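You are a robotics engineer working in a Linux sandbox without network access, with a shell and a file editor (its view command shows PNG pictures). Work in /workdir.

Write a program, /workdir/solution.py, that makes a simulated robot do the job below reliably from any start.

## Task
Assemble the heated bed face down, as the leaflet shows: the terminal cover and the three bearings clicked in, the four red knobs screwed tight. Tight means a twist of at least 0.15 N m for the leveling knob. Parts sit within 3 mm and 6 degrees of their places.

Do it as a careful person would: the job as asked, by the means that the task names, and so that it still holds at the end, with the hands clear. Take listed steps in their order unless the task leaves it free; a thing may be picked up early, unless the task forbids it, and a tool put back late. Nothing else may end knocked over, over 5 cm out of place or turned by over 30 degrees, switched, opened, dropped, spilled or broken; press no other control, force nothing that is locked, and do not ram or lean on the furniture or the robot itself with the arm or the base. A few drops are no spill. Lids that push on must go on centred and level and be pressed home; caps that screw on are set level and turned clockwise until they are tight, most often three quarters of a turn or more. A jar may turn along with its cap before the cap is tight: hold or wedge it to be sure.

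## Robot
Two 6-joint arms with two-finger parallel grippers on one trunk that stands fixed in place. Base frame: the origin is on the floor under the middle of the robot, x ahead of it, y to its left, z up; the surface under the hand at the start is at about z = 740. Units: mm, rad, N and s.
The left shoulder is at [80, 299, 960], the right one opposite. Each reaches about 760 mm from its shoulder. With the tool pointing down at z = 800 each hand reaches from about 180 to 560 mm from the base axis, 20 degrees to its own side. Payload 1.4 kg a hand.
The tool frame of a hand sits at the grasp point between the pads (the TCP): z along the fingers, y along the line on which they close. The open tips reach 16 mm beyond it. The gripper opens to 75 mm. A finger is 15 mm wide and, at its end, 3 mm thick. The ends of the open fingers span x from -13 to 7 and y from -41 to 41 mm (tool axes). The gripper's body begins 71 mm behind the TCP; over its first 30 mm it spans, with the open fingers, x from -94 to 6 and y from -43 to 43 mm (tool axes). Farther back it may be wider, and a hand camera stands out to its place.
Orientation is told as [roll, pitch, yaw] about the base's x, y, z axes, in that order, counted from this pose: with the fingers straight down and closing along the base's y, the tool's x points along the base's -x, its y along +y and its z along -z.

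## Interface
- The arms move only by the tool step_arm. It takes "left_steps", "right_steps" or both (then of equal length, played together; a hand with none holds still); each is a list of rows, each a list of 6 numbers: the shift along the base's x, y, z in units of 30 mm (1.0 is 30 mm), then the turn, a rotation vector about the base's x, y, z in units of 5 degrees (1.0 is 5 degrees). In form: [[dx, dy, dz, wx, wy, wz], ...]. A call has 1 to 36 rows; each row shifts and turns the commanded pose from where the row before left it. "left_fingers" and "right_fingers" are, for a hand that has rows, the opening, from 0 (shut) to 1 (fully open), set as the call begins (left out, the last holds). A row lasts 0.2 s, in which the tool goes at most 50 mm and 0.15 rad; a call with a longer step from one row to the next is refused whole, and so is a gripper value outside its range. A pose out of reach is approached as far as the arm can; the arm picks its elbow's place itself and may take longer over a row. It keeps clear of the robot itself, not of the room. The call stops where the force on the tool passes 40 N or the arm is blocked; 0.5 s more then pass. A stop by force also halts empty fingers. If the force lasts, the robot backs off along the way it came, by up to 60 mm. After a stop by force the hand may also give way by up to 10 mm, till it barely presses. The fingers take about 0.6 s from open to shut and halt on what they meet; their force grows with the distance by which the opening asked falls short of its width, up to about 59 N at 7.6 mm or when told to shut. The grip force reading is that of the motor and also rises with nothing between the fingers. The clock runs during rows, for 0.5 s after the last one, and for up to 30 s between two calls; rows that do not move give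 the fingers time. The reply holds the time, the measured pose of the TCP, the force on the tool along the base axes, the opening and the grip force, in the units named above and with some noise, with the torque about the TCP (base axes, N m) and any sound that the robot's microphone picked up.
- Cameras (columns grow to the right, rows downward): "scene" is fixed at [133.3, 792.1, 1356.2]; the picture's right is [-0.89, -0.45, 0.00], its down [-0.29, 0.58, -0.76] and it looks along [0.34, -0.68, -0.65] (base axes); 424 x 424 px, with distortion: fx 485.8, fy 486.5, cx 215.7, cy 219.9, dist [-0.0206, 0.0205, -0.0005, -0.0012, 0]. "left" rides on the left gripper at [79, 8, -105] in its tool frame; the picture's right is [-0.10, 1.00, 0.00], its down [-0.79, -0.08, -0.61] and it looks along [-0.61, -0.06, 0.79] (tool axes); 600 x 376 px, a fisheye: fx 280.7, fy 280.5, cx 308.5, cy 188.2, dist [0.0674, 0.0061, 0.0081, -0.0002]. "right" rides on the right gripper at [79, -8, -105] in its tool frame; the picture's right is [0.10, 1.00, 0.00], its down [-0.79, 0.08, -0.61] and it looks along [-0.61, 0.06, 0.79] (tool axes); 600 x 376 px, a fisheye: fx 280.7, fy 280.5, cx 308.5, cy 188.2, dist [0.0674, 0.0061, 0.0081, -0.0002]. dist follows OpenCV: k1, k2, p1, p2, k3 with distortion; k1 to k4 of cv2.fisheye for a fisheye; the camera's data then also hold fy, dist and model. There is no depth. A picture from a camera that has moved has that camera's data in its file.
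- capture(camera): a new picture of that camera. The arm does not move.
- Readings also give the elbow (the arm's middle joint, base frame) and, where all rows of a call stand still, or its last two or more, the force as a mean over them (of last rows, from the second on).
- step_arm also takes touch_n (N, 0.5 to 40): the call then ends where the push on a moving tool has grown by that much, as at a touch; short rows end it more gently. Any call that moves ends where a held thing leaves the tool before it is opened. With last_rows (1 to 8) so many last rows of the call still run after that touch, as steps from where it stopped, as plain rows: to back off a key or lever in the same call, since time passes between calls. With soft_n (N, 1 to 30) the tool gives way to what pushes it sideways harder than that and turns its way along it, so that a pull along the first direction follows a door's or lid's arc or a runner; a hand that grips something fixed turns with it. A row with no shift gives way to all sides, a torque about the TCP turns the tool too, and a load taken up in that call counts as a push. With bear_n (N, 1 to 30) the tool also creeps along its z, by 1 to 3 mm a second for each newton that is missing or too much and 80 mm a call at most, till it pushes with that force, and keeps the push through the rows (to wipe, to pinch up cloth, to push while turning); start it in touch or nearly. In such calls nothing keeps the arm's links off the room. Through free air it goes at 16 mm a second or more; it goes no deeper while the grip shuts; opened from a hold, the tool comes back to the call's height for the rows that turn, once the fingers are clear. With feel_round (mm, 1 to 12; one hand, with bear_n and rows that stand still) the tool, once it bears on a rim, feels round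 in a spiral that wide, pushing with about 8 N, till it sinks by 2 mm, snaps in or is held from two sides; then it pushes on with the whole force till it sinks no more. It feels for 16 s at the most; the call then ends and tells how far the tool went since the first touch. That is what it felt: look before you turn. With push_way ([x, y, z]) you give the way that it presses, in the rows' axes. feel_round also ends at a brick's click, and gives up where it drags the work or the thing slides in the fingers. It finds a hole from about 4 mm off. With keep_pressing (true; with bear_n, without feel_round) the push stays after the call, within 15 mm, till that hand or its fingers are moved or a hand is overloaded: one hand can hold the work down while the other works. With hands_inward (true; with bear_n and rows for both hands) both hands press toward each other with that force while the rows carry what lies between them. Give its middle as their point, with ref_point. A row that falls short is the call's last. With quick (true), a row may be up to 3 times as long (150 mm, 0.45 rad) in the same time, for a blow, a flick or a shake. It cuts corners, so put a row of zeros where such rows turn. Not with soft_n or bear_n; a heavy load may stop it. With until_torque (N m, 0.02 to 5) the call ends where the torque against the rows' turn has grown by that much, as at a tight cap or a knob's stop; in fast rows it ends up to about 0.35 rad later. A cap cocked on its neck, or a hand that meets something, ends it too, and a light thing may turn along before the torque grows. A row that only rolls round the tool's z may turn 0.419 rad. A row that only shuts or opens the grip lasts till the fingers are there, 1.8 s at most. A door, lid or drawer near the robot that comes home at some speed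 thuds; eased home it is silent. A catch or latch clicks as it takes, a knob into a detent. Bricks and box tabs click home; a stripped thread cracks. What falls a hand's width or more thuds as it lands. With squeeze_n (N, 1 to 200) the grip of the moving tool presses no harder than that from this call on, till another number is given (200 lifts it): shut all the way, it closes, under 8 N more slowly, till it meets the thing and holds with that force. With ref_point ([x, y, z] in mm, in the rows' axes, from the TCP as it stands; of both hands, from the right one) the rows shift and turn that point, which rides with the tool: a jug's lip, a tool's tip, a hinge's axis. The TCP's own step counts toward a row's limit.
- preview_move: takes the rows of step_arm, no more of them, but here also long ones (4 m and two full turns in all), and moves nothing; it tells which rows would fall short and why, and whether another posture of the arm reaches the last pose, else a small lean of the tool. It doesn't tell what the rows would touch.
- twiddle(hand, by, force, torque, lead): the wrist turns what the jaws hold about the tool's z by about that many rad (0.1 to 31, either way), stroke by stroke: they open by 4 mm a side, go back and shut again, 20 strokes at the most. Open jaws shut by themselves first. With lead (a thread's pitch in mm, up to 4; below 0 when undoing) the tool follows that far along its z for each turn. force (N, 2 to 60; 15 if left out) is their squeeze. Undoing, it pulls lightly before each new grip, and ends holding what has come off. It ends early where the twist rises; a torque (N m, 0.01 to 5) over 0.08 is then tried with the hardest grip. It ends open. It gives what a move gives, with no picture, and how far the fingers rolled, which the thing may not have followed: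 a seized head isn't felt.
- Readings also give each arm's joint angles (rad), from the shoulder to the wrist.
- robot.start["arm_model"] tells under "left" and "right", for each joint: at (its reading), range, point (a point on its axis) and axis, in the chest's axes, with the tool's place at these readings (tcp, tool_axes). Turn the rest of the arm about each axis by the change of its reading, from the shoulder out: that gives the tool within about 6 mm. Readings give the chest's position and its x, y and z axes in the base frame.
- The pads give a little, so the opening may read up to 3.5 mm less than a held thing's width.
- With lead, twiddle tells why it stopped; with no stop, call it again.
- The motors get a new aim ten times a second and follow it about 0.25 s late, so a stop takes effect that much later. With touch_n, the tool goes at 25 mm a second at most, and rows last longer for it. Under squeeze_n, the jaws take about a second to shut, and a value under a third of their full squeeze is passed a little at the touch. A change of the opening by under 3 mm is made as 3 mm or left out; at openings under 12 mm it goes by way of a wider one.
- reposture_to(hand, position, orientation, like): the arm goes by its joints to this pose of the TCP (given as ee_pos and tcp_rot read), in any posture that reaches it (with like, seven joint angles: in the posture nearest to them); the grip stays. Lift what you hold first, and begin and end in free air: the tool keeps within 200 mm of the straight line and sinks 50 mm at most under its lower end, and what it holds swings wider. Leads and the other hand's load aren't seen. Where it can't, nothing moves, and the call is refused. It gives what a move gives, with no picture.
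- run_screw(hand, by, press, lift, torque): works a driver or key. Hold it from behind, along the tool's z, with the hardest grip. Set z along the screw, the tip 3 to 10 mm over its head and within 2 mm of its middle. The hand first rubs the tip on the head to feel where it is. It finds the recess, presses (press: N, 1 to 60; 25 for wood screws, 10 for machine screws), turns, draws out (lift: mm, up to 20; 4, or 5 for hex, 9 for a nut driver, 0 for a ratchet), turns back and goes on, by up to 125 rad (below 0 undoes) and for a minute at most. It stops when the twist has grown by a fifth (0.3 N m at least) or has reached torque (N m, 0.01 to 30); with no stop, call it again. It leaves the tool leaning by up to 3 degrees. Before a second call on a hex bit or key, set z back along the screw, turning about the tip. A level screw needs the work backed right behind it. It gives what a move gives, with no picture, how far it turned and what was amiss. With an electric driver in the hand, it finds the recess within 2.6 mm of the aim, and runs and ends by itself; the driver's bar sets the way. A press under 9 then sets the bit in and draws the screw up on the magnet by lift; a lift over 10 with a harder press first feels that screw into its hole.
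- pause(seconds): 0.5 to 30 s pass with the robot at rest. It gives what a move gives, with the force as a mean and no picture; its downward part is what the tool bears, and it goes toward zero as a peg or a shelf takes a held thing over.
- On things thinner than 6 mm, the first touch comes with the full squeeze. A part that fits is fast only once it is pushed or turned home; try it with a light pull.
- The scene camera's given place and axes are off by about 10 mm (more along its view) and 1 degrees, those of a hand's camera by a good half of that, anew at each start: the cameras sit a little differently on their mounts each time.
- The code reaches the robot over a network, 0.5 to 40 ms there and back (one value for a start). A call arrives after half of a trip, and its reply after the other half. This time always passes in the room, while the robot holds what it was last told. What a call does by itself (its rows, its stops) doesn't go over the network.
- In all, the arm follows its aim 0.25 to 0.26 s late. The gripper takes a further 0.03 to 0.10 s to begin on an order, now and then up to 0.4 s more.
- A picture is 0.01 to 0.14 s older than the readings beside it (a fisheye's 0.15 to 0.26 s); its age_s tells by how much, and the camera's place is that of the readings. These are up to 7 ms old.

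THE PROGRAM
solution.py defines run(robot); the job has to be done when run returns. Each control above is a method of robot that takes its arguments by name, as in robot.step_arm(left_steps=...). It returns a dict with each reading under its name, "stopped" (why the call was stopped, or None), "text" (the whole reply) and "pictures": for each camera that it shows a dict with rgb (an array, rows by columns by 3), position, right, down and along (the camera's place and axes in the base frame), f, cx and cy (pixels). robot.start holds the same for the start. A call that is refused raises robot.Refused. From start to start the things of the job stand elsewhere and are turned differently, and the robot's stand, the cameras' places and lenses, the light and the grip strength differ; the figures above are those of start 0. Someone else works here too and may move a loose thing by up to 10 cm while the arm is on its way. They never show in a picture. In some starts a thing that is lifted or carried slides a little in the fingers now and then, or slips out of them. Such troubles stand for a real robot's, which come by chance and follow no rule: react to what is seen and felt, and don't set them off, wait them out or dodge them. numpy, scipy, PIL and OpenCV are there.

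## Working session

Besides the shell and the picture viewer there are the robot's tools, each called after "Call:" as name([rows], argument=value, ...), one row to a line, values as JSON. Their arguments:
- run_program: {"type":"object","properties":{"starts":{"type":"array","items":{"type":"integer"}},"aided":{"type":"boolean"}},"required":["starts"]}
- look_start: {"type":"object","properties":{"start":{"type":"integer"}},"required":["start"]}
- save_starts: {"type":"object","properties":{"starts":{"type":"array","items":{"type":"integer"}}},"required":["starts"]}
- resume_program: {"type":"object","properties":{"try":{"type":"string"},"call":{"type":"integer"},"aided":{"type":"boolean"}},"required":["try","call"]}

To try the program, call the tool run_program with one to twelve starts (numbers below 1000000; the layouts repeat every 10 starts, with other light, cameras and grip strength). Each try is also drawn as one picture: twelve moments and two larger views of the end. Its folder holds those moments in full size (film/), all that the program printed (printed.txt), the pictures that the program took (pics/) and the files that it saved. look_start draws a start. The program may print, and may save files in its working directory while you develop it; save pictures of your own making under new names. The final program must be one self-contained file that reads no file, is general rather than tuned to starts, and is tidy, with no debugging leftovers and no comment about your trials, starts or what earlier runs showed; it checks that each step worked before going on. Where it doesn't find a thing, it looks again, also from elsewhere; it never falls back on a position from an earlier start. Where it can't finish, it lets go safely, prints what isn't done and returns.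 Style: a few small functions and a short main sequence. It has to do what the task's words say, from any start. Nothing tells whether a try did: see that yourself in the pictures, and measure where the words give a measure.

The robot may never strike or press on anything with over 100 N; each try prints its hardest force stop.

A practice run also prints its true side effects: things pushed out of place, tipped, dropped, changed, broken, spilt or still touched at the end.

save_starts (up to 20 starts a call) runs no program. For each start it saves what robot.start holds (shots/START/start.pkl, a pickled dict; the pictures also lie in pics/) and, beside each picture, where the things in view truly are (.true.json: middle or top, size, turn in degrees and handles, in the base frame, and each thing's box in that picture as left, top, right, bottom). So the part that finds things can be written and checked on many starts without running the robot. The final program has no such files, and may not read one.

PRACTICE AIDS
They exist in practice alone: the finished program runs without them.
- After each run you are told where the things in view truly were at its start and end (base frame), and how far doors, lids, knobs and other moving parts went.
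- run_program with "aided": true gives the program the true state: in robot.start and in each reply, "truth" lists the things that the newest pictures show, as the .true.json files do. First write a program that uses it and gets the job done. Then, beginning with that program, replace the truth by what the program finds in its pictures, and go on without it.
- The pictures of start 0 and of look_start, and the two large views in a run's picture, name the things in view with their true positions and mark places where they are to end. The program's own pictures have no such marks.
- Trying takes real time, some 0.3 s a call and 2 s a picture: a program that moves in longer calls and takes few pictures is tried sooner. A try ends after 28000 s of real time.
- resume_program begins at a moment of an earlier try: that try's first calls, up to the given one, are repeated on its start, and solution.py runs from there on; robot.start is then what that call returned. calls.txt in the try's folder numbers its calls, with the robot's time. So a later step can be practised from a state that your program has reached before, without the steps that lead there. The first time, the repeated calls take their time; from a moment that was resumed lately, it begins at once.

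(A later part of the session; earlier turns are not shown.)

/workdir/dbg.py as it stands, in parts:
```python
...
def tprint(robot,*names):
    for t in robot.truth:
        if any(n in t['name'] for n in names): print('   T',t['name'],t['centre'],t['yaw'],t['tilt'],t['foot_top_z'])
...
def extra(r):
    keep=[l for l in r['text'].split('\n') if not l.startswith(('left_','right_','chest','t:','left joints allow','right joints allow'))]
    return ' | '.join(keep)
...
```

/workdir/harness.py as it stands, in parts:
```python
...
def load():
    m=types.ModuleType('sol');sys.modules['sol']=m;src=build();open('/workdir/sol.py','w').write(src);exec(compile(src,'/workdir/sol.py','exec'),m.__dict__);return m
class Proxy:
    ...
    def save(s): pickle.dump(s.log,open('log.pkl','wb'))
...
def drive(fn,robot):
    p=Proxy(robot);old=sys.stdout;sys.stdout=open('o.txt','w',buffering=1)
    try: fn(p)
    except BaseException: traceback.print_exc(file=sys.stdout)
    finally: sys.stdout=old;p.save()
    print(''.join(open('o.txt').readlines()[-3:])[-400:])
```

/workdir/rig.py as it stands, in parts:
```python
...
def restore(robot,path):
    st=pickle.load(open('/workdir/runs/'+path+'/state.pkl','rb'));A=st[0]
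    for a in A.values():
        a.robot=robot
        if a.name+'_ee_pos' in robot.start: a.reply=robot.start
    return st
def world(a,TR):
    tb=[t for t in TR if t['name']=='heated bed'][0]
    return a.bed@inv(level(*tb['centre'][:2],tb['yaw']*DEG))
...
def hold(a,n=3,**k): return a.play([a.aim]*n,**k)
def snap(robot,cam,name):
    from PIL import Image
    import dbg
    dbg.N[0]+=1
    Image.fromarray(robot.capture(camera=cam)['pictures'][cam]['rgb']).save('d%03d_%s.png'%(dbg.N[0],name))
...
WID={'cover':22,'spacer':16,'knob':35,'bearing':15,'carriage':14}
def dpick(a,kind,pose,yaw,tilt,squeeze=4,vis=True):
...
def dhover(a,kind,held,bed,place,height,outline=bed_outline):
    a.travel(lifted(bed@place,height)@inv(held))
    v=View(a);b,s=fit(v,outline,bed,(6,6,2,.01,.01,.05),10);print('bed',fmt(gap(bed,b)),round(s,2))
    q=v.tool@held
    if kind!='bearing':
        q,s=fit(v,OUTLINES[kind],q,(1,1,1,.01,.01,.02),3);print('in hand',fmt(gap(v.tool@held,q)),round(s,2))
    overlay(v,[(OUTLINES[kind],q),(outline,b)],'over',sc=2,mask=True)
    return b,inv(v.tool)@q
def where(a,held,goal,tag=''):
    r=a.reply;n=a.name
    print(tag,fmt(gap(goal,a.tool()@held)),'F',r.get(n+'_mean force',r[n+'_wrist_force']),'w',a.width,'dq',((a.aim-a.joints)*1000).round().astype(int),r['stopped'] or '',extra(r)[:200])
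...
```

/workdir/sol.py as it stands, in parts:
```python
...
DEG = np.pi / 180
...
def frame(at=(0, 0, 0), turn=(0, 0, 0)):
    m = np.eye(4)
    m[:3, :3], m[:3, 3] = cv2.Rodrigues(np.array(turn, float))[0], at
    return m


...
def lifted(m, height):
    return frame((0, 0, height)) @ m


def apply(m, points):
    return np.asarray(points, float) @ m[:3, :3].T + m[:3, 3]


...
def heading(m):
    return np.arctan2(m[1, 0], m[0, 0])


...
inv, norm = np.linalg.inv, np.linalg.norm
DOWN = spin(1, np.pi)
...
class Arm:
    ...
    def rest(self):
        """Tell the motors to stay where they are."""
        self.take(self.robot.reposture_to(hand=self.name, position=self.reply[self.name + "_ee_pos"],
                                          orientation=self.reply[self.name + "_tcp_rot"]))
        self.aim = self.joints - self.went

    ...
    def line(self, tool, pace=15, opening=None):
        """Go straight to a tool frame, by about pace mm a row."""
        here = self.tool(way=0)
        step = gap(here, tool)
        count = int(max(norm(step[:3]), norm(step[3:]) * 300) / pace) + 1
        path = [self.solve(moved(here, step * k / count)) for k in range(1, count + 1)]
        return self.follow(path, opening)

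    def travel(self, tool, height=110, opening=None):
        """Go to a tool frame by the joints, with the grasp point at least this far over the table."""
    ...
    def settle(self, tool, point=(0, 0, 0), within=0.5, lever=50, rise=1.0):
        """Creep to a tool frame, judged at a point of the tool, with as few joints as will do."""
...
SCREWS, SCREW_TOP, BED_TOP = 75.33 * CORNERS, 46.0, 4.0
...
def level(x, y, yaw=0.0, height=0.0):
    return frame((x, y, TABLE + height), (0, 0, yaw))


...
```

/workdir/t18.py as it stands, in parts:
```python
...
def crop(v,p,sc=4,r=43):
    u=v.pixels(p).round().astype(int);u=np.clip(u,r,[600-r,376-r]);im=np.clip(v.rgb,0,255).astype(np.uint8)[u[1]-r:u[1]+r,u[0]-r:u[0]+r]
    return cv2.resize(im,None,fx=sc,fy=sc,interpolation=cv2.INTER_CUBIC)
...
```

```bash
cd /workdir && cat p4_calib.py rig.py dbg.py harness.py last.sh; cat solution.py
```

```text
# ---------------------------------------------------------------- calibration

ERROR_SPREAD = np.r_[0.02, 0.02, 0.02, 0.05, 0.05, 0.05, 10, 10, 4, 0.003, 0.003, 4, 4, 4, 0.008, 0.008, 0.008]


def adjust(arm, sightings, tips, bed, doubt):
    """Fit the arm's errors to views of the bed and of the fingertips; returns where the bed lies."""
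    def place(x):
        return bed @ frame((doubt * x[17], doubt * x[18], 0), (0, 0, doubt * x[19] / 100))

    def misses(x):
        errors, rows = x[:17] * ERROR_SPREAD, [x]
        for view, seen in sightings:
            found = arm.tool(view.joints, view.way, errors) @ arm.eye(errors) @ seen
            rows.append(gap(place(x), found) / np.repeat([0.6, 0.0025], 3))
        if tips is not None:
            rows.append((sightings[0][0].project(apply(inv(arm.eye(errors)), TIPS)) - tips).ravel() / 0.3)
        return np.concatenate(rows)

    x = least_squares(misses, np.r_[arm.errors / ERROR_SPREAD, 0, 0, 0], loss="soft_l1", f_scale=2, xtol=1e-3).x
    arm.errors = x[:17] * ERROR_SPREAD
    return place(x)


def aimed(arm, spot, distance, tilt, roll, lean=0.0, row=-0.3):
    """A tool frame from which the camera sees the spot at that distance, clear of the fingers."""
    out = spot[:2] - arm.base[:2]
    turn = spin(2, np.arctan2(out[1], out[0])) @ spin(1, -tilt) @ spin(0, lean) @ spin(2, roll) @ DOWN
    sight = apply(arm.eye(), distance * np.array([0, np.sin(row), np.cos(row)]))
    return frame(spot) @ turn @ frame(-sight)


def calibrate(arm, bed, views, known=None):
    """Look at the bed from many sides to learn where the arm truly is.

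    Where the other arm has placed the bed already (known), this arm takes that place over.
    """
    sightings, views, scatter = [], list(views), np.random.default_rng(0)
    for roll in np.array([0, -25, -60, -100, -80, -40, -10, 10, 50, 80, 100, 60, 20, 0]) * DEG * arm.side:
        for _ in range(60):
            tool = aimed(arm, bed[:3, 3], scatter.uniform(220, 360), scatter.uniform(0, 0.7), roll,
                         scatter.uniform(-0.35, 0.35), scatter.uniform(-0.35, -0.15))
            if margin(arm.solve(tool)) > 0.05 and min(tool[2, 3], (tool @ arm.eye())[2, 3] - 30) > TABLE + 85:
                break
        else:
            continue
        arm.travel(tool, 85)
        view = View(arm)
        views.append(view)
        found, share = fit(view, bed_outline, bed, (30, 30, 15, 0.08, 0.08, 0.15), 14 if sightings[2:] else 40)
        if share > 0.5:
            sightings.append((view, inv(view.camera) @ found))
            bed = adjust(arm, sightings, fingertips(views), bed, 30)
    if len(sightings) < 6:
        raise Trouble("the bed was seen too seldom to calibrate the %s arm" % arm.name)
    if known is not None:
        bed = adjust(arm, sightings, fingertips(views), known, 0)
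    for view in views:
        view.refresh()
    return bed
import pickle,numpy as np,sol as S
from sol import *
from dbg import *
def restore(robot,path):
    st=pickle.load(open('/workdir/runs/'+path+'/state.pkl','rb'));A=st[0]
    for a in A.values():
        a.robot=robot
        if a.name+'_ee_pos' in robot.start: a.reply=robot.start
    return st
def world(a,TR):
    tb=[t for t in TR if t['name']=='heated bed'][0]
    return a.bed@inv(level(*tb['centre'][:2],tb['yaw']*DEG))
def tooldown(a,p,tilt=0,roll=0):
    o=np.array(p[:2])-a.base[:2]
    return frame(p)@spin(2,np.arctan2(o[1],o[0]))@spin(1,-tilt*DEG)@spin(2,roll*DEG)@DOWN
def show(a,tag=''):
    t=a.tool();c=a.tool(a.aim,0);r=a.reply;n=a.name
    print(tag,'tcp',t[:3,3].round(1),'cmd',c[:3,3].round(1),'F',r.get(n+'_mean force',r[n+'_wrist_force']),'T',r[n+'_torque'],'w',a.width,r[n+'_finger_force'],'dq',((a.aim-a.joints)*1000).round().astype(int),r['stopped'],extra(r)[:200])
def hold(a,n=3,**k): return a.play([a.aim]*n,**k)
def snap(robot,cam,name):
    from PIL import Image
    import dbg
    dbg.N[0]+=1
    Image.fromarray(robot.capture(camera=cam)['pictures'][cam]['rgb']).save('d%03d_%s.png'%(dbg.N[0],name))
def tposes(robot,kind,X):
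    out=[]
    for t in robot.truth:
        if t['name']==NAMES[kind]: out.append(X@frame((t['centre'][0],t['centre'][1],t['foot_top_z'][0]),(0,0,t['yaw']*DEG)))
    return out
def fmt(g): return (g*np.repeat([1,57.3],3)).round(1)
GH={'cover':9,'spacer':10,'knob':8,'bearing':7.5,'carriage':14}
WID={'cover':22,'spacer':16,'knob':35,'bearing':15,'carriage':14}
def dpick(a,kind,pose,yaw,tilt,squeeze=4,vis=True):
    robot=a.robot
    g=lambda p:hand(apply(p,(0,0,GH[kind])),yaw+wrap(heading(p)-heading(pose)),tilt)
    a.travel(lifted(g(pose),35),opening=WID[kind]+22)
    v=View(a);p=pose
    if vis:
        p,s=fit(v,OUTLINES[kind],pose,(6,6,.7,.003,.003,.1 if kind in('cover','bearing','carriage') else 1e-4),8);print(kind,'hover',fmt(gap(pose,p)),round(s,2))
    overlay(v,[(OUTLINES[kind],p)],'hover',mask=True,sc=1)
    a.line(g(p),8);m=a.settle(g(p),PAD,1.0);show(a,'at %.1f'%m)
    hold(a,5,opening=WID[kind]-squeeze);show(a,'shut')
    v=View(a);q=p
    if vis:
        q,s=fit(v,OUTLINES[kind],p,(3,3,.7,.003,.003,.1 if kind in('cover','bearing','carriage') else 1e-4),5);print('held',fmt(gap(p,q)),round(s,2))
        q2,s=fit(v,OUTLINES[kind],q,(3,3,5,.003,.003,.1 if kind in('cover','bearing','carriage') else 1e-4),3);print('free z',fmt(gap(q,q2)),round(s,2))
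    overlay(v,[(OUTLINES[kind],q)],'held',crop=(240,100,380,240),sc=4,mask=True)
    held=inv(v.tool)@q
    print('pad in part',apply(inv(held),PAD).round(1))
    a.line(lifted(a.tool(),25),8)
    return held
def dhover(a,kind,held,bed,place,height,outline=bed_outline):
    a.travel(lifted(bed@place,height)@inv(held))
    v=View(a);b,s=fit(v,outline,bed,(6,6,2,.01,.01,.05),10);print('bed',fmt(gap(bed,b)),round(s,2))
    q=v.tool@held
    if kind!='bearing':
        q,s=fit(v,OUTLINES[kind],q,(1,1,1,.01,.01,.02),3);print('in hand',fmt(gap(v.tool@held,q)),round(s,2))
    overlay(v,[(OUTLINES[kind],q),(outline,b)],'over',sc=2,mask=True)
    return b,inv(v.tool)@q
def where(a,held,goal,tag=''):
    r=a.reply;n=a.name
    print(tag,fmt(gap(goal,a.tool()@held)),'F',r.get(n+'_mean force',r[n+'_wrist_force']),'w',a.width,'dq',((a.aim-a.joints)*1000).round().astype(int),r['stopped'] or '',extra(r)[:200])
def push(a,goal,force,point,rows=3):
    q=a.solve(goal);J=jacobian(a.base,q,apply(chain(a.base,q)[-1],point))
    return a.play([q+J[:3].T@np.array([0,0,-force])/STIFFNESS]*rows)
def peck(a,held,goal,entry,off=(0,0),steps=(40,15,15),tag='',over=2.0,yaw=0):
    """goal: seated frame; entry: height over it at which the first contact comes"""
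    out=goal[:2,3]-a.base[:2];r=norm(out);u=np.r_[out/r,0];w=np.cross((0,0,1),u)
    G=frame(u*off[0]+w*off[1])@goal@spin(2,yaw*DEG);T=G@inv(held);pt=held[:3,3]
    arc=jacobian(a.base,a.solve(lifted(T,entry)),G[:3,3]+(0,0,entry))[:3,1];arc=arc/-arc[2]
    S0=frame(-arc*over)@lifted(T,entry)
    if norm(gap(a.tool(),S0)[:3])>4: a.line(lifted(S0,2),6)
    m=a.settle(S0,pt,0.45,rise=.45)
    g=gap(goal,a.tool()@held);c=g[:3]+arc*(g[2]-entry)
    s='%s off(%.1f,%.1f) yaw %.1f from %.1f:'%(tag,c@u,c@w,g[5]/DEG,g[2]-entry)
    for st in steps:
        j=a.aim.copy();j[1]+=st/1000;a.play(np.linspace(a.aim,j,4)[1:]);g=gap(goal,a.tool()@held)
        s+='  z%.1f (%.1f,%.1f) d%d'%(g[2]-entry,g[:3]@u,g[:3]@w,(a.aim-a.joints)[1]*1000)
        if a.reply['stopped']: s+=' STOP '+a.reply['stopped']
        if g[2]-entry<-5: break
    print(s,extra(a.reply).replace('stops so far','')[:80])
    return g[2]-entry
def unpeck(a,h):
    a.line(lifted(a.tool(),h),4)
import numpy as np,cv2,pickle
from PIL import Image
import sol as S
N=[0]
def overlay(view,items,name=None,crop=None,sc=2,mask=False):
    """items: (outline,pose)"""
    im=np.clip(view.rgb,0,255).astype(np.uint8)
    if mask: im=np.where(view.hidden[...,None]>0,im//2+np.uint8([0,0,100]),im)
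    im=cv2.resize(im,None,fx=sc,fy=sc,interpolation=cv2.INTER_CUBIC);allp=[]
    for outline,pose in items:
        seen=S.inv(view.camera)@pose
        for seg,t in outline(S.inv(seen)[:3,3]):
            if not len(seg): continue
            P,uv,n=S.edge_points(view,seen,seg,3);allp.append(uv)
            for (u,v),f in zip(uv,view.free(uv)):
                if abs(u)<2000 and abs(v)<2000: cv2.circle(im,(int(((u+.5)*sc-.5)*16),int(((v+.5)*sc-.5)*16)),12,(0,255,255) if f else (255,0,255),-1,cv2.LINE_AA,4)
    if crop=='auto':
        c=np.vstack(allp).mean(0);c=np.clip(c,[50,50],[550,326]);crop=(c[0]-50,c[1]-50,c[0]+50,c[1]+50)
    if crop: im=im[int(crop[1])*sc:int(crop[3])*sc,int(crop[0])*sc:int(crop[2])*sc]
    if name: N[0]+=1;Image.fromarray(im).save('d%03d_%s.png'%(N[0],name))
    return im
def truth(robot,name):
    return [S.level(t['centre'][0],t['centre'][1],t['yaw']*S.DEG) for t in robot.truth if t['name']==name]
def tprint(robot,*names):
    for t in robot.truth:
        if any(n in t['name'] for n in names): print('   T',t['name'],t['centre'],t['yaw'],t['tilt'],t['foot_top_z'])
def force(a):
    r=a.reply;return r[a.name+'_wrist_force'],r[a.name+'_torque'],r[a.name+'_width'],r[a.name+'_finger_force'],r['stopped']
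def extra(r):
    keep=[l for l in r['text'].split('\n') if not l.startswith(('left_','right_','chest','t:','left joints allow','right joints allow'))]
    return ' | '.join(keep)
NAMES={'bed':'heated bed','spacer':'silicone spacer','carriage':'bed carriage','cover':'terminal cover','bearing':'linear bearing','knob':'leveling knob'}
def alltruth(robot):
    out={}
    for n,kw,r in robot.log:
        for t in r.get('truth',[]): out[(t['name'],tuple(t['centre']))]=t
    return list(out.values())
import pickle,sys,glob,numpy as np,types,time,traceback
sys.path.insert(0,'/workdir')
np.set_printoptions(precision=3,suppress=True,linewidth=170)
def build():
    return '\n\n'.join(open(f).read() for f in sorted(glob.glob('/workdir/p[0-9]_*.py')))
def load():
    m=types.ModuleType('sol');sys.modules['sol']=m;src=build();open('/workdir/sol.py','w').write(src);exec(compile(src,'/workdir/sol.py','exec'),m.__dict__);return m
class Proxy:
    def __init__(s,robot): s._r=robot;s.start=robot.start;s.Refused=robot.Refused;s.log=[('start',{},robot.start)];s.truth=robot.start.get('truth')
    def __getattr__(s,n):
        if n.startswith('_'): raise AttributeError(n)
        f=getattr(s._r,n)
        def g(**kw):
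            r=f(**kw);s.truth=r.get('truth',s.truth);q={k:v for k,v in r.items() if k!='text' or n!='capture'}
            if 'pictures' in q: q['pictures']={c:{k:v for k,v in p.items() if k!='rgb'} for c,p in q['pictures'].items()}
            s.log.append((n,kw,q));return r
        return g
    def save(s): pickle.dump(s.log,open('log.pkl','wb'))
    def __getstate__(s): return {}
def drive(fn,robot):
    p=Proxy(robot);old=sys.stdout;sys.stdout=open('o.txt','w',buffering=1)
    try: fn(p)
    except BaseException: traceback.print_exc(file=sys.stdout)
    finally: sys.stdout=old;p.save()
    print(''.join(open('o.txt').readlines()[-3:])[-400:])
#!/bin/bash
# print o.txt of the newest run folders
n=$(ls /workdir/runs | tail -1 | cut -d_ -f1)
for d in /workdir/runs/${n}_*; do echo "== $d"; cat $d/o.txt | cut -c1-${1:-220}; done
import sys
sys.path.insert(0,'/workdir')
import harness,pickle,time
S=harness.load()
from sol import *
from dbg import *
from rig import *
OFF=[(3,0),(2,0),(1,0),(-1,0),(-2,0),(-3,0),(0,2.5),(0,1.5),(0,-1.5),(0,-2.5),(0,0)]
def main(robot):
    A,V,TR=restore(robot,'027_start0');a=A['left'];X=world(a,TR);bed=a.bed
    pose=X@level(523,428,69*DEG)
    yaw=heading(pose)-np.pi/2;WID['cover']=32
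    held=dpick(a,'cover',pose,yaw,22*DEG,10)
    place=frame((0,75,BED_TOP),(0,0,np.pi))
    bed,held=dhover(a,'cover',held,bed,place,25)
    goal=bed@place;T=goal@inv(held);pt=held[:3,3]
    for off in OFF:
        d=peck(a,held,goal,10,off,tag='cover')
        if off!=(0,0): unpeck(a,5-d)
    for f in (3,6,10,15,20,25,30):
        push(a,T,f,pt);where(a,held,goal,'F%d'%f)
    snap(robot,'left','pushed');tprint(robot,'cover','heated')
    a.play([a.solve(T)]*2);hold(a,4,opening=45);a.line(lifted(T,60));snap(robot,'left','done');tprint(robot,'cover','heated')
    for (x,y),k in zip([(471,228),(310,474),(309,434),(638,140)],(0,1,2,3)):
        pose=X@level(x,y);s=apply(bed,(*SCREWS[k],BED_TOP));az=lambda p:np.arctan2(p[1]-300,p[0]-60)
        r=max(norm(pose[:2,3]-(60,300)),norm(s[:2]-(60,300)));tilt=np.clip((r-450)/4.5,10,45)*DEG
        print('--- spacer',k,r,tilt/DEG)
        held=dpick(a,'spacer',pose,az(pose[:3,3]),tilt,4)
        place=frame((*SCREWS[k],BED_TOP),(0,0,az(s)-az(pose[:3,3])+heading(pose)-heading(bed)))
        bed,held=dhover(a,'spacer',held,bed,place,60)
        goal=bed@place;T=goal@inv(held);pt=held[:3,3]
        for off in (OFF if k in(0,2) else [])+[(0,0),(1.3,0),(-1.3,0),(2.5,0),(-2.5,0)]:
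            d=peck(a,held,goal,42,off,tag='spacer')
            if d<-4.5 and (k not in(0,2) or off==(0,0) or off not in OFF): break
            unpeck(a,5-d)
        a.line(lifted(T,1),4);where(a,held,goal,1)
        hold(a,4,opening=30);a.line(lifted(T,70));snap(robot,'left','done');tprint(robot,'spacer','heated')
    a.travel(frame((230,a.side*420,950))@DOWN)
    pickle.dump((A,V,TR,bed),open('state.pkl','wb'));print('\n\n\n')
def run(robot): harness.drive(main,robot)
```

View /workdir/start0/pics/000_scene.png

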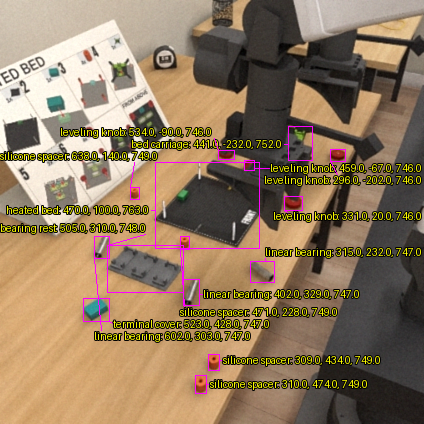

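```bash
cd /workdir && ls start0 start0/pics shots/0 shots/0/* runs/028_start0 | head -80; cat shots/0/pics/*scene*.true.json 2>/dev/null | head -c 5000; ls v | head -50
```

```text
shots/0/start.pkl

runs/028_start0:
calls.txt
d001_hover.png
d002_held.png
d003_over.png
d004_pushed.png
d005_done.png
d006_hover.png
d007_held.png
d008_over.png
d009_done.png
d010_hover.png
d011_held.png
d012_over.png
d013_done.png
d014_hover.png
d015_held.png
d016_over.png
d017_done.png
d018_hover.png
d019_held.png
d020_over.png
d021_done.png
film
film.png
log.pkl
o.txt
pics
printed.txt
solution.py
state.pkl

shots/0:
pics
start.pkl

shots/0/pics:
000_left.json
000_left.png
000_left.true.json
000_right.json
000_right.png
000_right.true.json
000_scene.json
000_scene.png
000_scene.true.json

start0:
pics

start0/pics:
000_left.json
000_left.png
000_right.json
000_right.png
000_scene.json
000_scene.png
{"time_s": 0.0, "things": [{"name": "heated bed", "centre": [470.0, 100.0, 763.0], "size": [180.0, 180.0, 46.0], "yaw": -90.0, "tilt": 0, "foot_top_z": [740.0, 786.0], "box": [155, 162, 259, 248]}, {"name": "silicone spacer", "centre": [638.0, 140.0, 749.0], "size": [16.0, 16.0, 18.0], "yaw": -167.0, "tilt": 0, "foot_top_z": [740.0, 758.0], "box": [130, 187, 139, 199]}, {"name": "silicone spacer", "centre": [310.0, 474.0, 749.0], "size": [16.0, 16.0, 18.0], "yaw": 56.0, "tilt": 0, "foot_top_z": [740.0, 758.0], "box": [195, 375, 206, 393]}, {"name": "silicone spacer", "centre": [471.0, 228.0, 749.0], "size": [16.0, 16.0, 18.0], "yaw": -121.0, "tilt": 0, "foot_top_z": [740.0, 758.0], "box": [180, 236, 189, 249]}, {"name": "silicone spacer", "centre": [309.0, 434.0, 749.0], "size": [16.0, 16.0, 18.0], "yaw": 115.0, "tilt": 0, "foot_top_z": [740.0, 758.0], "box": [208, 354, 219, 370]}, {"name": "bed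 carriage", "centre": [441.0, -232.0, 752.0], "size": [169.0, 169.0, 25.0], "yaw": -83.0, "tilt": 0, "foot_top_z": [740.0, 765.0], "box": [288, 126, 312, 160]}, {"name": "terminal cover", "centre": [523.0, 428.0, 747.0], "size": [32.0, 22.0, 14.0], "yaw": 69.0, "tilt": 0, "foot_top_z": [740.0, 754.0], "box": [83, 298, 109, 321]}, {"name": "linear bearing", "centre": [402.0, 329.0, 747.0], "size": [45.0, 15.0, 15.0], "yaw": -77.0, "tilt": 0, "foot_top_z": [740.0, 755.0], "box": [183, 279, 199, 305]}, {"name": "linear bearing", "centre": [315.0, 232.0, 747.0], "size": [45.0, 15.0, 15.0], "yaw": -21.0, "tilt": 0, "foot_top_z": [740.0, 755.0], "box": [250, 261, 274, 282]}, {"name": "linear bearing", "centre": [602.0, 303.0, 747.0], "size": [45.0, 15.0, 15.0], "yaw": -72.0, "tilt": 0, "foot_top_z": [740.0, 755.0], "box": [94, 236, 109, 258]}, {"name": "leveling knob", "centre": [331.0, 20.0, 746.0], "size": [36.0, 36.0, 13.0], "yaw": 42.0, "tilt": 0, "foot_top_z": [740.0, 753.0], "box": [284, 196, 302, 210]}, {"name": "leveling knob", "centre": [534.0, -90.0, 746.0], "size": [36.0, 36.0, 13.0], "yaw": 155.0, "tilt": 0, "foot_top_z": [740.0, 753.0], "box": [218, 150, 234, 159]}, {"name": "leveling knob", "centre": [459.0, -67.0, 746.0], "size": [36.0, 36.0, 13.0], "yaw": 168.0, "tilt": 0, "foot_top_z": [740.0, 753.0], "box": [244, 160, 254, 170]}, {"name": "leveling knob", "centre": [296.0, -202.0, 746.0], "size": [36.0, 36.0, 13.0], "yaw": -168.0, "tilt": 0, "foot_top_z": [740.0, 753.0], "box": [330, 149, 345, 161]}, {"name": "bearing rest", "centre": [505.0, 310.0, 748.0], "size": [64.0, 120.0, 16.0], "yaw": -90.0, "tilt": 0, "foot_top_z": [740.0, 755.0], "box": [107, 245, 183, 292]}]}006_start16.pkl
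007_start27.pkl
007_start7.pkl
a.png
b.png
carP.pkl
hands.png
s0.png
scenes.png
```

```bash
cd /workdir && cat runs/028_start0/o.txt | cut -c1-200 | head -40; cat sh.py; python3 -c "
from PIL import Image
ims=[Image.open('runs/028_start0/'+n) for n in ['d001_hover.png','d003_over.png','d004_pushed.png','d005_done.png']]
print([i.size for i in ims])
W=Image.new('RGB',(1400,1000))
W.paste(ims[0].crop((220,60,400,200)).resize((700,500),Image.BICUBIC),(0,0))
W.paste(ims[1].crop((440,120,800,400)).resize((700,500),Image.BICUBIC),(700,0))
W.paste(ims[2].crop((220,100,400,240)).resize((700,500),Image.BICUBIC),(0,500))
W.paste(ims[3].crop((220,60,400,200)).resize((700,500),Image.BICUBIC),(700,500))
W.save('v/a.png')"
```

```text
cover hover [ 1.9 -0.6 -0.9  0.   0.   0.2] 0.99
at 0.3 tcp [525.2 438.5 756.3] cmd [525.2 437.9 756.3] F [-2.7, -0.7, 0.0] T [0.0, -0.02, -0.04] w 54.0 0.0 dq [0 0 0 1 0 0] None 
shut tcp [525.2 438.5 756.4] cmd [525.2 437.9 756.3] F [-1.97, -0.41, -0.09] T [-0.02, 0.03, -0.02] w 31.1 53.6 dq [0 0 0 1 0 0] None 
held [ 0.8  0.  -0.5  0.   0.   0.1] 1.0
free z [ 0.5 -0.2 -0.4  0.   0.   0.1] 0.95
pad in part [-0.   0.7  9.7]
bed [ 0.8  1.7  0.1  0.1 -0.2  0.3] 0.91
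in hand [ 0.6 -0.2 -0.3  0.1  0.4 -0.4] 1.0
cover off(2.2,-0.1) yaw -0.0 from 3.4:  z-3.5 (1.3,0.3) d20  z-3.9 (1.2,0.4) d33  z-4.2 (1.1,0.6) d47 
cover off(1.4,0.1) yaw 0.1 from 3.8:  z-2.1 (0.3,0.2) d28  z-3.5 (0.0,-0.0) d40  z-4.0 (0.0,0.2) d54 
cover off(1.4,0.1) yaw 0.0 from 1.6:  z-2.7 (0.2,0.1) d30  z-3.6 (-0.2,-0.0) d44  z-4.0 (-0.1,-0.1) d58 
cover off(-1.1,0.4) yaw 0.1 from 2.1:  z-0.6 (-2.7,0.3) d37  z-3.7 (-4.2,0.1) d46  z-3.9 (-4.3,0.2) d61 
cover off(-2.3,0.3) yaw -0.1 from 3.0:  z1.7 (-1.7,0.7) d37  z-3.5 (-3.8,0.3) d42  z-4.1 (-4.0,0.2) d55 
cover off(-2.1,0.1) yaw -0.1 from 0.8:  z-3.7 (-3.8,0.3) d31  z-4.3 (-3.7,-0.0) d41  z-4.4 (-3.4,0.2) d55 
cover off(0.1,2.5) yaw -0.1 from 1.7:  z-3.3 (-1.2,2.5) d30  z-3.9 (-1.1,3.0) d43  z-4.3 (-1.0,3.0) d58 
cover off(0.7,1.4) yaw -0.0 from 0.8:  z-2.8 (-0.4,1.8) d32  z-3.8 (-0.8,1.7) d44  z-4.4 (-0.5,1.5) d56 
cover off(-0.2,-1.5) yaw -0.0 from 2.4:  z0.2 (-0.5,-1.7) d36  z-3.5 (-1.9,-1.4) d43  z-4.1 (-2.0,-1.6) d57 
cover off(-0.3,-2.5) yaw -0.1 from 3.5:  z1.8 (0.4,-2.5) d37  z-3.6 (-1.7,-2.4) d42  z-3.9 (-1.8,-2.4) d57 
cover off(0.7,-0.1) yaw -0.0 from 1.1:  z0.3 (0.9,0.0) d38  z-3.6 (-0.8,-0.1) d46  z-4.2 (-1.0,-0.3) d60 
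F3 [-0.6  0.3  6.5  0.4 -0.  -0.1] F [-2.79, 1.08, 4.12] w 31.1 dq [ 2 31 14 -3 -6  1]  
F6 [-1.   0.2  6.2  0.4  0.  -0. ] F [1.83, -0.63, 5.24] w 31.1 dq [ 3 51 23 12 -7 -1]  
F10 [-1.5  0.5  5.4  0.4  0.1 -0.1] F [1.93, -0.87, 8.65] w 31.1 dq [ 3 75 35 31 -8  0]  
F15 [-2.1  1.5  4.3  0.5  0.3 -0. ] F [-0.23, -0.63, 13.57] w 31.1 dq [  1 104  53  52  -9  -1]  
F20 [-3.5  1.8  3.3  0.6  0.6 -0.1] F [0.53, -0.27, 18.06] w 31.1 dq [  2 135  69  73  -9  -2]  
F25 [-6.2  2.9  1.   0.8  1.1 -0.1] F [-0.68, 0.36, 22.79] w 31.1 dq [  2 165  81  94 -10  -2]  
F30 [-9.5  4.2 -4.9  1.1  1.8  0. ] F [-0.02, 0.13, 26.61] w 31.1 dq [  2 187  95 116 -11  -5]  
   T heated bed [470.0, 100.0, 763.0] -90.0 0 [740.0, 786.0]
   T terminal cover [542.0, 101.0, 760.0] 90.0 1 [753.0, 767.0]
   T heated bed [470.0, 100.0, 763.0] -90.0 0 [740.0, 786.0]
   T terminal cover [540.0, 100.0, 755.0] 92.0 28 [744.0, 767.0]
--- spacer 0 562.7427450482742 25.053943344060926
spacer hover [ 0.3 -1.2 -0.5 -0.  -0.   0. ] 1.0
at 0.4 tcp [474.1 236.5 757.7] cmd [474.3 236.  757.7] F [-0.1, 0.0, -0.9] T [0.03, 0.0, 0.08] w 38.1 0.0 dq [-1  0  1 -2  1  0] None 
shut tcp [474.2 236.9 757.6] cmd [474.3 236.  757.7] F [0.51, 0.01, 0.15] T [-0.01, 0.03, 0.07] w 14.4 17.8 dq [-2  0  1 -2  1 -1] None 
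held [ 0.7  0.5 -0.3  0.   0.  -0. ] 0.96
free z [ 0.7 -0.2 -0.5  0.   0.  -0. ] 1.0
pad in part [-0.9  0.2 10.5]
bed [ 0.3 -0.9 -1.3 -0.  -0.1  0. ] 0.84
in hand [ 0.1 -0.1 -0.1  0.   0.  -0. ] 0.91
spacer off(3.3,-0.0) yaw -0.1 from 0.6:  z-0.1 (3.0,-0.9) d38  z-0.8 (3.0,-0.3) d51  z-1.2 (2.9,-0.6) d64 
# sheet: sh.py RUN pattern cols scale [crop l t r b]
import sys,glob,numpy as np,cv2
from PIL import Image
import vis
run,pat,cols,sc=sys.argv[1],sys.argv[2],int(sys.argv[3]),float(sys.argv[4]);crop=list(map(int,sys.argv[5:9]))
fs=[]
for p in pat.split(','): fs+=sorted(glob.glob(f'runs/{run}*/d*{p}*.png'))
ims=[]
for f in fs:
    im=np.array(Image.open(f).convert('RGB'))
    if crop: im=im[crop[1]:crop[3],crop[0]:crop[2]]
    im=cv2.resize(im,None,fx=sc,fy=sc,interpolation=cv2.INTER_CUBIC if sc>1 else cv2.INTER_AREA)
    cv2.putText(im,f.split('/')[-1][1:-4],(3,12),0,0.45,(255,255,0),1);ims.append(im)
vis.sheet(ims,cols)
[(600, 376), (1200, 752), (600, 376), (600, 376)]
```

View /workdir/v/a.png

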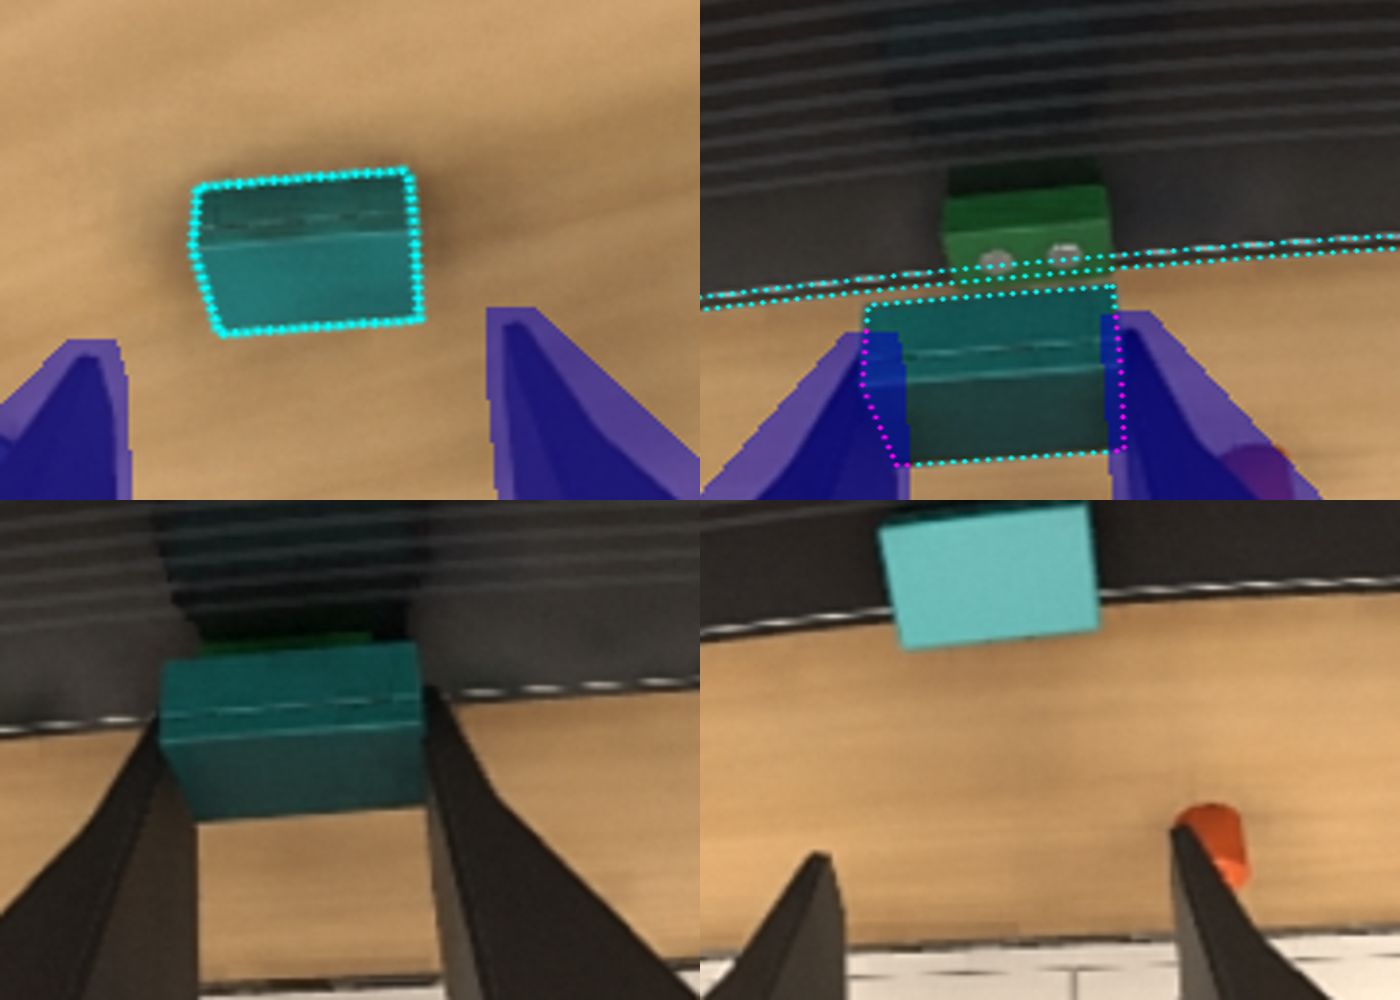

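```bash
cd /workdir && cat > solution.py <<'E'
import sys
sys.path.insert(0,'/workdir')
import harness,pickle,time
S=harness.load()
from sol import *
from dbg import *
from rig import *
def feel(a,held,goal,n,rad,rows=3):
    t=a.reply['t']
    hold(a,rows,bear_n=n,feel_round=rad,push_way=[0,0,-1]);where(a,held,goal,'feel dt %.1f'%(a.reply['t']-t));print('   ',extra(a.reply)[:600])
def main(robot):
    A,V,TR=restore(robot,'027_start0');a=A['left'];X=world(a,TR);bed=a.bed
    pose=X@level(523,428,69*DEG)
    yaw=heading(pose)-np.pi/2;WID['cover']=32
    held=dpick(a,'cover',pose,yaw,15*DEG,10)
    place=frame((0,75,BED_TOP),(0,0,np.pi))
    bed,held=dhover(a,'cover',held,bed,place,25)
    goal=bed@place;T=goal@inv(held);pt=held[:3,3]
    a.line(lifted(T,13),6);a.settle(lifted(T,11),pt,.45,rise=.45);where(a,held,goal,'over')
    snap(robot,'left','above');tprint(robot,'cover','heated')
    feel(a,held,goal,25,4)
    snap(robot,'left','felt');tprint(robot,'cover','heated')
    a.rest();hold(a,4,opening=45);a.line(lifted(T,60));snap(robot,'left','done');tprint(robot,'cover','heated')
    for (x,y),k in zip([(471,228),(310,474),(309,434),(638,140)],(0,1,2,3)):
        pose=X@level(x,y);s=apply(bed,(*SCREWS[k],BED_TOP));az=lambda p:np.arctan2(p[1]-300,p[0]-60)
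        r=max(norm(pose[:2,3]-(60,300)),norm(s[:2]-(60,300)));tilt=np.clip((r-450)/4.5,10,45)*DEG
        print('--- spacer',k,r,tilt/DEG)
        held=dpick(a,'spacer',pose,az(pose[:3,3]),tilt,8)
        place=frame((*SCREWS[k],BED_TOP),(0,0,az(s)-az(pose[:3,3])+heading(pose)-heading(bed)))
        bed,held=dhover(a,'spacer',held,bed,place,60)
        goal=bed@place;T=goal@inv(held);pt=held[:3,3]
        a.line(lifted(T,46),6);a.settle(lifted(T,43),pt,.45,rise=.45);where(a,held,goal,'over')
        feel(a,held,goal,8,4)
        snap(robot,'left','felt');tprint(robot,'spacer','heated')
        a.rest()
        hold(a,4,opening=30);a.line(lifted(T,70));snap(robot,'left','done');tprint(robot,'spacer','heated')
    a.travel(frame((230,a.side*420,950))@DOWN)
    pickle.dump((A,V,TR,bed),open('state.pkl','wb'));print('\n\n\n')
def run(robot): harness.drive(main,robot)
E
```

```text
(no output)
```

Call:
resume_program(try="027_start0", call=84, aided=true)

```text
start 0: the program ran to its end; ended at 405 s after 130 calls; force stops 0; side effects: none; picture: runs/029_start0/film.png
truly, at the start (base frame, mm): heated bed middle [470.0, 100.0, 763.0], turned -90.0 degrees; silicone spacer middle [638.0, 140.0, 749.0], turned -167.0 degrees; silicone spacer middle [310.0, 474.0, 749.0], turned 56.0 degrees; silicone spacer middle [471.0, 228.0, 749.0], turned -121.0 degrees; silicone spacer middle [309.0, 434.0, 749.0], turned 115.0 degrees; bed carriage middle [441.0, -232.0, 752.0], turned -83.0 degrees; terminal cover middle [523.0, 428.0, 747.0], turned 69.0 degrees; linear bearing middle [402.0, 329.0, 747.0], turned -77.0 degrees; linear bearing middle [315.0, 232.0, 747.0], turned -21.0 degrees; linear bearing middle [602.0, 303.0, 747.0], turned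 -72.0 degrees; leveling knob middle [331.0, 20.0, 746.0], turned 42.0 degrees; leveling knob middle [534.0, -90.0, 746.0], turned 155.0 degrees; leveling knob middle [459.0, -67.0, 746.0], turned 168.0 degrees; leveling knob middle [296.0, -202.0, 746.0], turned -168.0 degrees; bearing rest middle [505.0, 310.0, 748.0], turned -90.0 degrees
truly, at the end (base frame, mm): heated bed middle [471.0, 99.0, 763.0], turned -90.0 degrees; silicone spacer middle [396.0, 25.0, 753.0], turned 165.0 degrees; silicone spacer middle [364.0, 434.0, 749.0], turned 55.0 degrees; silicone spacer middle [552.0, -28.0, 747.0], turned 36.0 degrees; silicone spacer middle [464.0, 172.0, 751.0], turned 101.0 degrees; bed carriage middle [441.0, -232.0, 752.0], turned -83.0 degrees; terminal cover middle [592.0, 107.0, 747.0], turned 91.0 degrees; linear bearing middle [402.0, 329.0, 747.0], turned -77.0 degrees; linear bearing middle [315.0, 232.0, 747.0], turned -21.0 degrees; linear bearing middle [602.0, 303.0, 747.0], turned -72.0 degrees; leveling knob middle [331.0, 20.0, 746.0], turned 42.0 degrees; leveling knob middle [534.0, -90.0, 746.0], turned 155.0 degrees; leveling knob middle [459.0, -67.0, 746.0], turned 168.0 degrees; leveling knob middle [296.0, -202.0, 746.0], turned -168.0 degrees; bearing rest middle [505.0, 310.0, 748.0], turned -90.0 degrees
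```

```bash
cd /workdir && ./last.sh 420
```

```text
== /workdir/runs/029_start0
cover hover [ 1.6 -0.6 -0.8  0.   0.   0.5] 0.97
at 1.3 tcp [525.9 437.8 758. ] cmd [525.7 437.3 757.7] F [-0.8, -0.7, -1.0] T [0.0, -0.04, 0.03] w 54.0 0.2 dq [ 0  0  0  1  1 -1] None 
shut tcp [526.  437.8 758. ] cmd [525.7 437.3 757.7] F [-3.48, -1.21, 0.02] T [0.01, -0.06, 0.06] w 31.1 53.4 dq [ 0  0  0  1  2 -1] None 
held [ 0.9 -0.6 -0.6  0.   0.  -0.1] 0.98
free z [ 0.7 -0.4 -0.8  0.   0.   0.1] 0.92
pad in part [ 0.1  0.8 10.9]
bed [ 4.9  1.7  2.4 -0.2 -0.7  0.4] 0.88
in hand [-0.1 -0.2 -0.1 -0.   0.1  0.2] 0.65
over [ 3.2 -1.3 16.4 -0.3  0.2  0. ] F [-9.0, 3.4, -0.9] w 31.1 dq [ 0  4  9 -2  2  0]  
   T heated bed [470.0, 100.0, 763.0] -90.0 0 [740.0, 786.0]
   T terminal cover [551.0, 101.0, 772.0] 90.0 1 [765.0, 780.0]
feel dt 19.5 [ 9.9 -5.1  4.2 -1.4 -6.4  0.5] F [0.14, 0.22, 9.03] w 31.1 dq [  13  107 -264  280  -27  -12]  the left tool went since the first touch: [1.0, 0.3, 0.8]
    the left tool went since the first touch: [1.0, 0.3, 0.8]
   T heated bed [470.0, 100.0, 763.0] -90.0 0 [740.0, 786.0]
   T terminal cover [558.0, 99.0, 762.0] 91.0 7 [753.0, 770.0]
   T heated bed [470.0, 100.0, 763.0] -90.0 0 [740.0, 786.0]
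   T terminal cover [592.0, 107.0, 747.0] 91.0 180 [740.0, 754.0]
--- spacer 0 566.4454680330688 25.876770674015283
spacer hover [ 0.8 -0.4 -0.5  0.  -0.  -0. ] 1.0
at 0.8 tcp [474.5 236.8 756.7] cmd [475.  237.2 756.8] F [-1.8, -0.4, -0.6] T [0.02, 0.06, -0.01] w 38.1 0.3 dq [ 0  0  0 -1  1  1] None 
shut tcp [474.4 236.4 756.7] cmd [475.  237.2 756.8] F [-0.27, 0.36, -0.15] T [-0.04, 0.02, 0.0] w 14.0 44.8 dq [ 2  0  0 -1  1  1] None 
held [-0.2 -0.6 -0.2  0.   0.  -0. ] 0.95
free z [ 0.6 -0.1 -0.4  0.  -0.   0. ] 0.95
pad in part [-0.2 -0.   9.5]
bed [-4.7 -0.7 -2.2  0.3  0.3 -0.1] 0.93
in hand [ 0.2 -0.1 -0.2  0.   0.  -0. ] 0.9
over [-0.1  0.2 41.9 -0.7  0.5 -0.2] F [0.4, 0.1, 0.2] w 14.0 dq [ 1  0  0  0  0 -1]  
feel dt 18.7 [ 7.3 -2.1 40.3 -3.7 -5.1 -1.1] F [-2.03, 1.12, 9.06] w 14.0 dq [  -5   78 -196  229   10   14]  the left tool went since the first touch: [0.4, -0.3, 0.2]
    the left tool went since the first touch: [0.4, -0.3, 0.2]
   T heated bed [470.0, 100.0, 763.0] -90.0 0 [740.0, 786.0]
   T silicone spacer [638.0, 140.0, 749.0] -167.0 0 [740.0, 758.0]
   T silicone spacer [310.0, 474.0, 749.0] 56.0 0 [740.0, 758.0]
   T silicone spacer [551.0, 24.0, 796.0] -141.0 7 [786.0, 806.0]
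   T silicone spacer [309.0, 434.0, 749.0] 115.0 0 [740.0, 758.0]
   T heated bed [470.0, 100.0, 763.0] -90.0 0 [740.0, 786.0]
   T silicone spacer [638.0, 140.0, 749.0] -167.0 0 [740.0, 758.0]
   T silicone spacer [310.0, 474.0, 749.0] 56.0 0 [740.0, 758.0]
   T silicone spacer [552.0, -28.0, 747.0] 36.0 90 [737.0, 758.0]
   T silicone spacer [309.0, 434.0, 749.0] 115.0 0 [740.0, 758.0]
--- spacer 1 506.2597339753786 12.502163105639688
spacer hover [0. 0. 0. 0. 0. 0.] 0
at 1.0 tcp [311.3 478.  758. ] cmd [311.3 478.2 758.4] F [0.1, -0.7, -0.3] T [-0.02, 0.05, 0.0] w 38.0 0.1 dq [-1 -2  0  0  1 -1] None 
shut tcp [311.  478.3 757.9] cmd [311.3 478.2 758.4] F [0.44, -0.16, -0.28] T [0.01, 0.04, -0.01] w 8.1 0.0 dq [-3 -2  0  0  2  0] None 
held [0. 0. 0. 0. 0. 0.] 0
free z [0. 0. 0. 0. 0. 0.] 0
pad in part [0.1 0.  9.3]
bed [ 1.3  0.2 -0.   0.   0.2  0. ] 0.95
in hand [0. 0. 0. 0. 0. 0.] 0
over [ 0.1  0.3 43.1 -0.3  0.2 -0.1] F [0.4, 0.3, -0.4] w 8.1 dq [ 2  0  0  0 -2  1]  
feel dt 21.3 [ 6.7 -2.  -4.  -0.8 -0.1 -0.1] F [-2.31, 0.46, 8.67] w 8.1 dq [  0 -89 -18 116   5   0]  the left tool went since the first touch: [0.4, 0.0, -0.1]
    the left tool went since the first touch: [0.4, 0.0, -0.1]
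   T heated bed [470.0, 100.0, 763.0] -90.0 0 [740.0, 786.0]
   T silicone spacer [638.0, 140.0, 749.0] -167.0 0 [740.0, 758.0]
   T silicone spacer [364.0, 434.0, 749.0] 55.0 0 [740.0, 758.0]
   T silicone spacer [552.0, -28.0, 747.0] 36.0 90 [737.0, 758.0]
   T silicone spacer [309.0, 434.0, 749.0] 115.0 0 [740.0, 758.0]
   T heated bed [470.0, 100.0, 763.0] -90.0 0 [740.0, 786.0]
   T silicone spacer [638.0, 140.0, 749.0] -167.0 0 [740.0, 758.0]
   T silicone spacer [364.0, 434.0, 749.0] 55.0 0 [740.0, 758.0]
   T silicone spacer [552.0, -28.0, 747.0] 36.0 90 [737.0, 758.0]
   T silicone spacer [309.0, 434.0, 749.0] 115.0 0 [740.0, 758.0]
--- spacer 2 363.2657348372153 10.0
spacer hover [ 0.2 -0.5 -0.3  0.  -0.  -0. ] 1.0
at 1.0 tcp [311.  438.8 757.8] cmd [310.8 438.8 757.7] F [-0.7, 0.4, 0.5] T [0.0, 0.0, 0.03] w 38.1 0.1 dq [0 0 0 1 0 4] None 
shut tcp [311.  438.9 757.8] cmd [310.8 438.8 757.7] F [0.47, -0.3, -0.04] T [-0.05, 0.04, 0.01] w 15.0 40.3 dq [ 0  0  0  1 -1  4] None 
held [-0.4  0.5 -0.4  0.  -0.   0. ] 0.95
free z [ 1.1  0.5 -1.3 -0.  -0.   0. ] 0.95
pad in part [0.3 0.2 9.7]
bed [-0.8 -0.6  0.6  0.3 -0.2 -0.1] 0.92
in hand [-0.2  0.1  0.  -0.   0.   0. ] 1.0
over [-0.1  0.  43.1  0.  -0.3  0.1] F [-1.5, 0.5, -0.7] w 15.0 dq [ 1  0  0  0 -1 -1]  
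feel dt 18.1 [ 3.3 -1.9 40.5 -1.  -1.1  0.2] F [-1.56, 0.57, 9.91] w 15.0 dq [ -6  -2 -10  31  12  -2]  the left tool went since the first touch: [0.6, 0.1, 0.0]
    the left tool went since the first touch: [0.6, 0.1, 0.0]
   T heated bed [470.0, 100.0, 763.0] -90.0 0 [740.0, 786.0]
   T silicone spacer [638.0, 140.0, 749.0] -167.0 0 [740.0, 758.0]
   T silicone spacer [364.0, 434.0, 749.0] 55.0 0 [740.0, 758.0]
   T silicone spacer [552.0, -28.0, 747.0] 36.0 90 [737.0, 758.0]
   T silicone spacer [399.0, 174.0, 795.0] 68.0 1 [786.0, 804.0]
   T heated bed [470.0, 100.0, 763.0] -90.0 0 [740.0, 786.0]
   T silicone spacer [638.0, 140.0, 749.0] -167.0 0 [740.0, 758.0]
   T silicone spacer [364.0, 434.0, 749.0] 55.0 0 [740.0, 758.0]
   T silicone spacer [552.0, -28.0, 747.0] 36.0 90 [737.0, 758.0]
   T silicone spacer [464.0, 172.0, 751.0] 101.0 90 [741.0, 762.0]
--- spacer 3 605.3344047165073 34.51875660366828
spacer hover [ 1.9 -1.2 -0.2  0.   0.   0. ] 1.0
at 1.4 tcp [643.2 151.9 758.2] cmd [643.2 152.9 758. ] F [-4.0, 1.3, 0.5] T [0.0, -0.01, -0.01] w 38.0 0.0 dq [ 1  0  0  1 -1  0] None 
shut tcp [643.3 152.1 758.2] cmd [643.2 152.9 758. ] F [-4.06, 0.71, 0.6] T [-0.02, 0.02, 0.02] w 14.3 44.6 dq [0 0 0 1 0 0] None 
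held [ 0.2  0.   0.2 -0.  -0.  -0. ] 1.0
free z [-0.4  0.1  0.2 -0.  -0.  -0. ] 1.0
pad in part [-0.5  0.2 11.1]
bed [-0.6 -0.4 -0.4 -0.4  0.4 -0.2] 0.85
in hand [-0.2  0.1 -0.3  0.  -0.   0. ] 0.71
over [ 0.1 -0.  42.9  0.1  0.2  0.2] F [-1.9, -0.4, -0.7] w 14.0 dq [ 0 -1  1  0  0  0]  
feel dt 14.7 [ 1.8 -0.1 -0.7 -0.9 -1.3  0.6] F [-1.0, 0.4, 1.8] w 14.0 dq [ 1  0  1 -1  0  0]  
    
   T heated bed [471.0, 99.0, 763.0] -90.0 0 [740.0, 786.0]
   T silicone spacer [396.0, 25.0, 753.0] 165.0 1 [744.0, 762.0]
   T silicone spacer [364.0, 434.0, 749.0] 55.0 0 [740.0, 758.0]
   T silicone spacer [552.0, -28.0, 747.0] 36.0 90 [737.0, 758.0]
   T silicone spacer [464.0, 172.0, 751.0] 101.0 90 [741.0, 762.0]
   T heated bed [471.0, 99.0, 763.0] -90.0 0 [740.0, 786.0]
   T silicone spacer [396.0, 25.0, 753.0] 165.0 0 [744.0, 762.0]
   T silicone spacer [364.0, 434.0, 749.0] 55.0 0 [740.0, 758.0]
   T silicone spacer [552.0, -28.0, 747.0] 36.0 90 [737.0, 758.0]
   T silicone spacer [464.0, 172.0, 751.0] 101.0 90 [741.0, 762.0]
```

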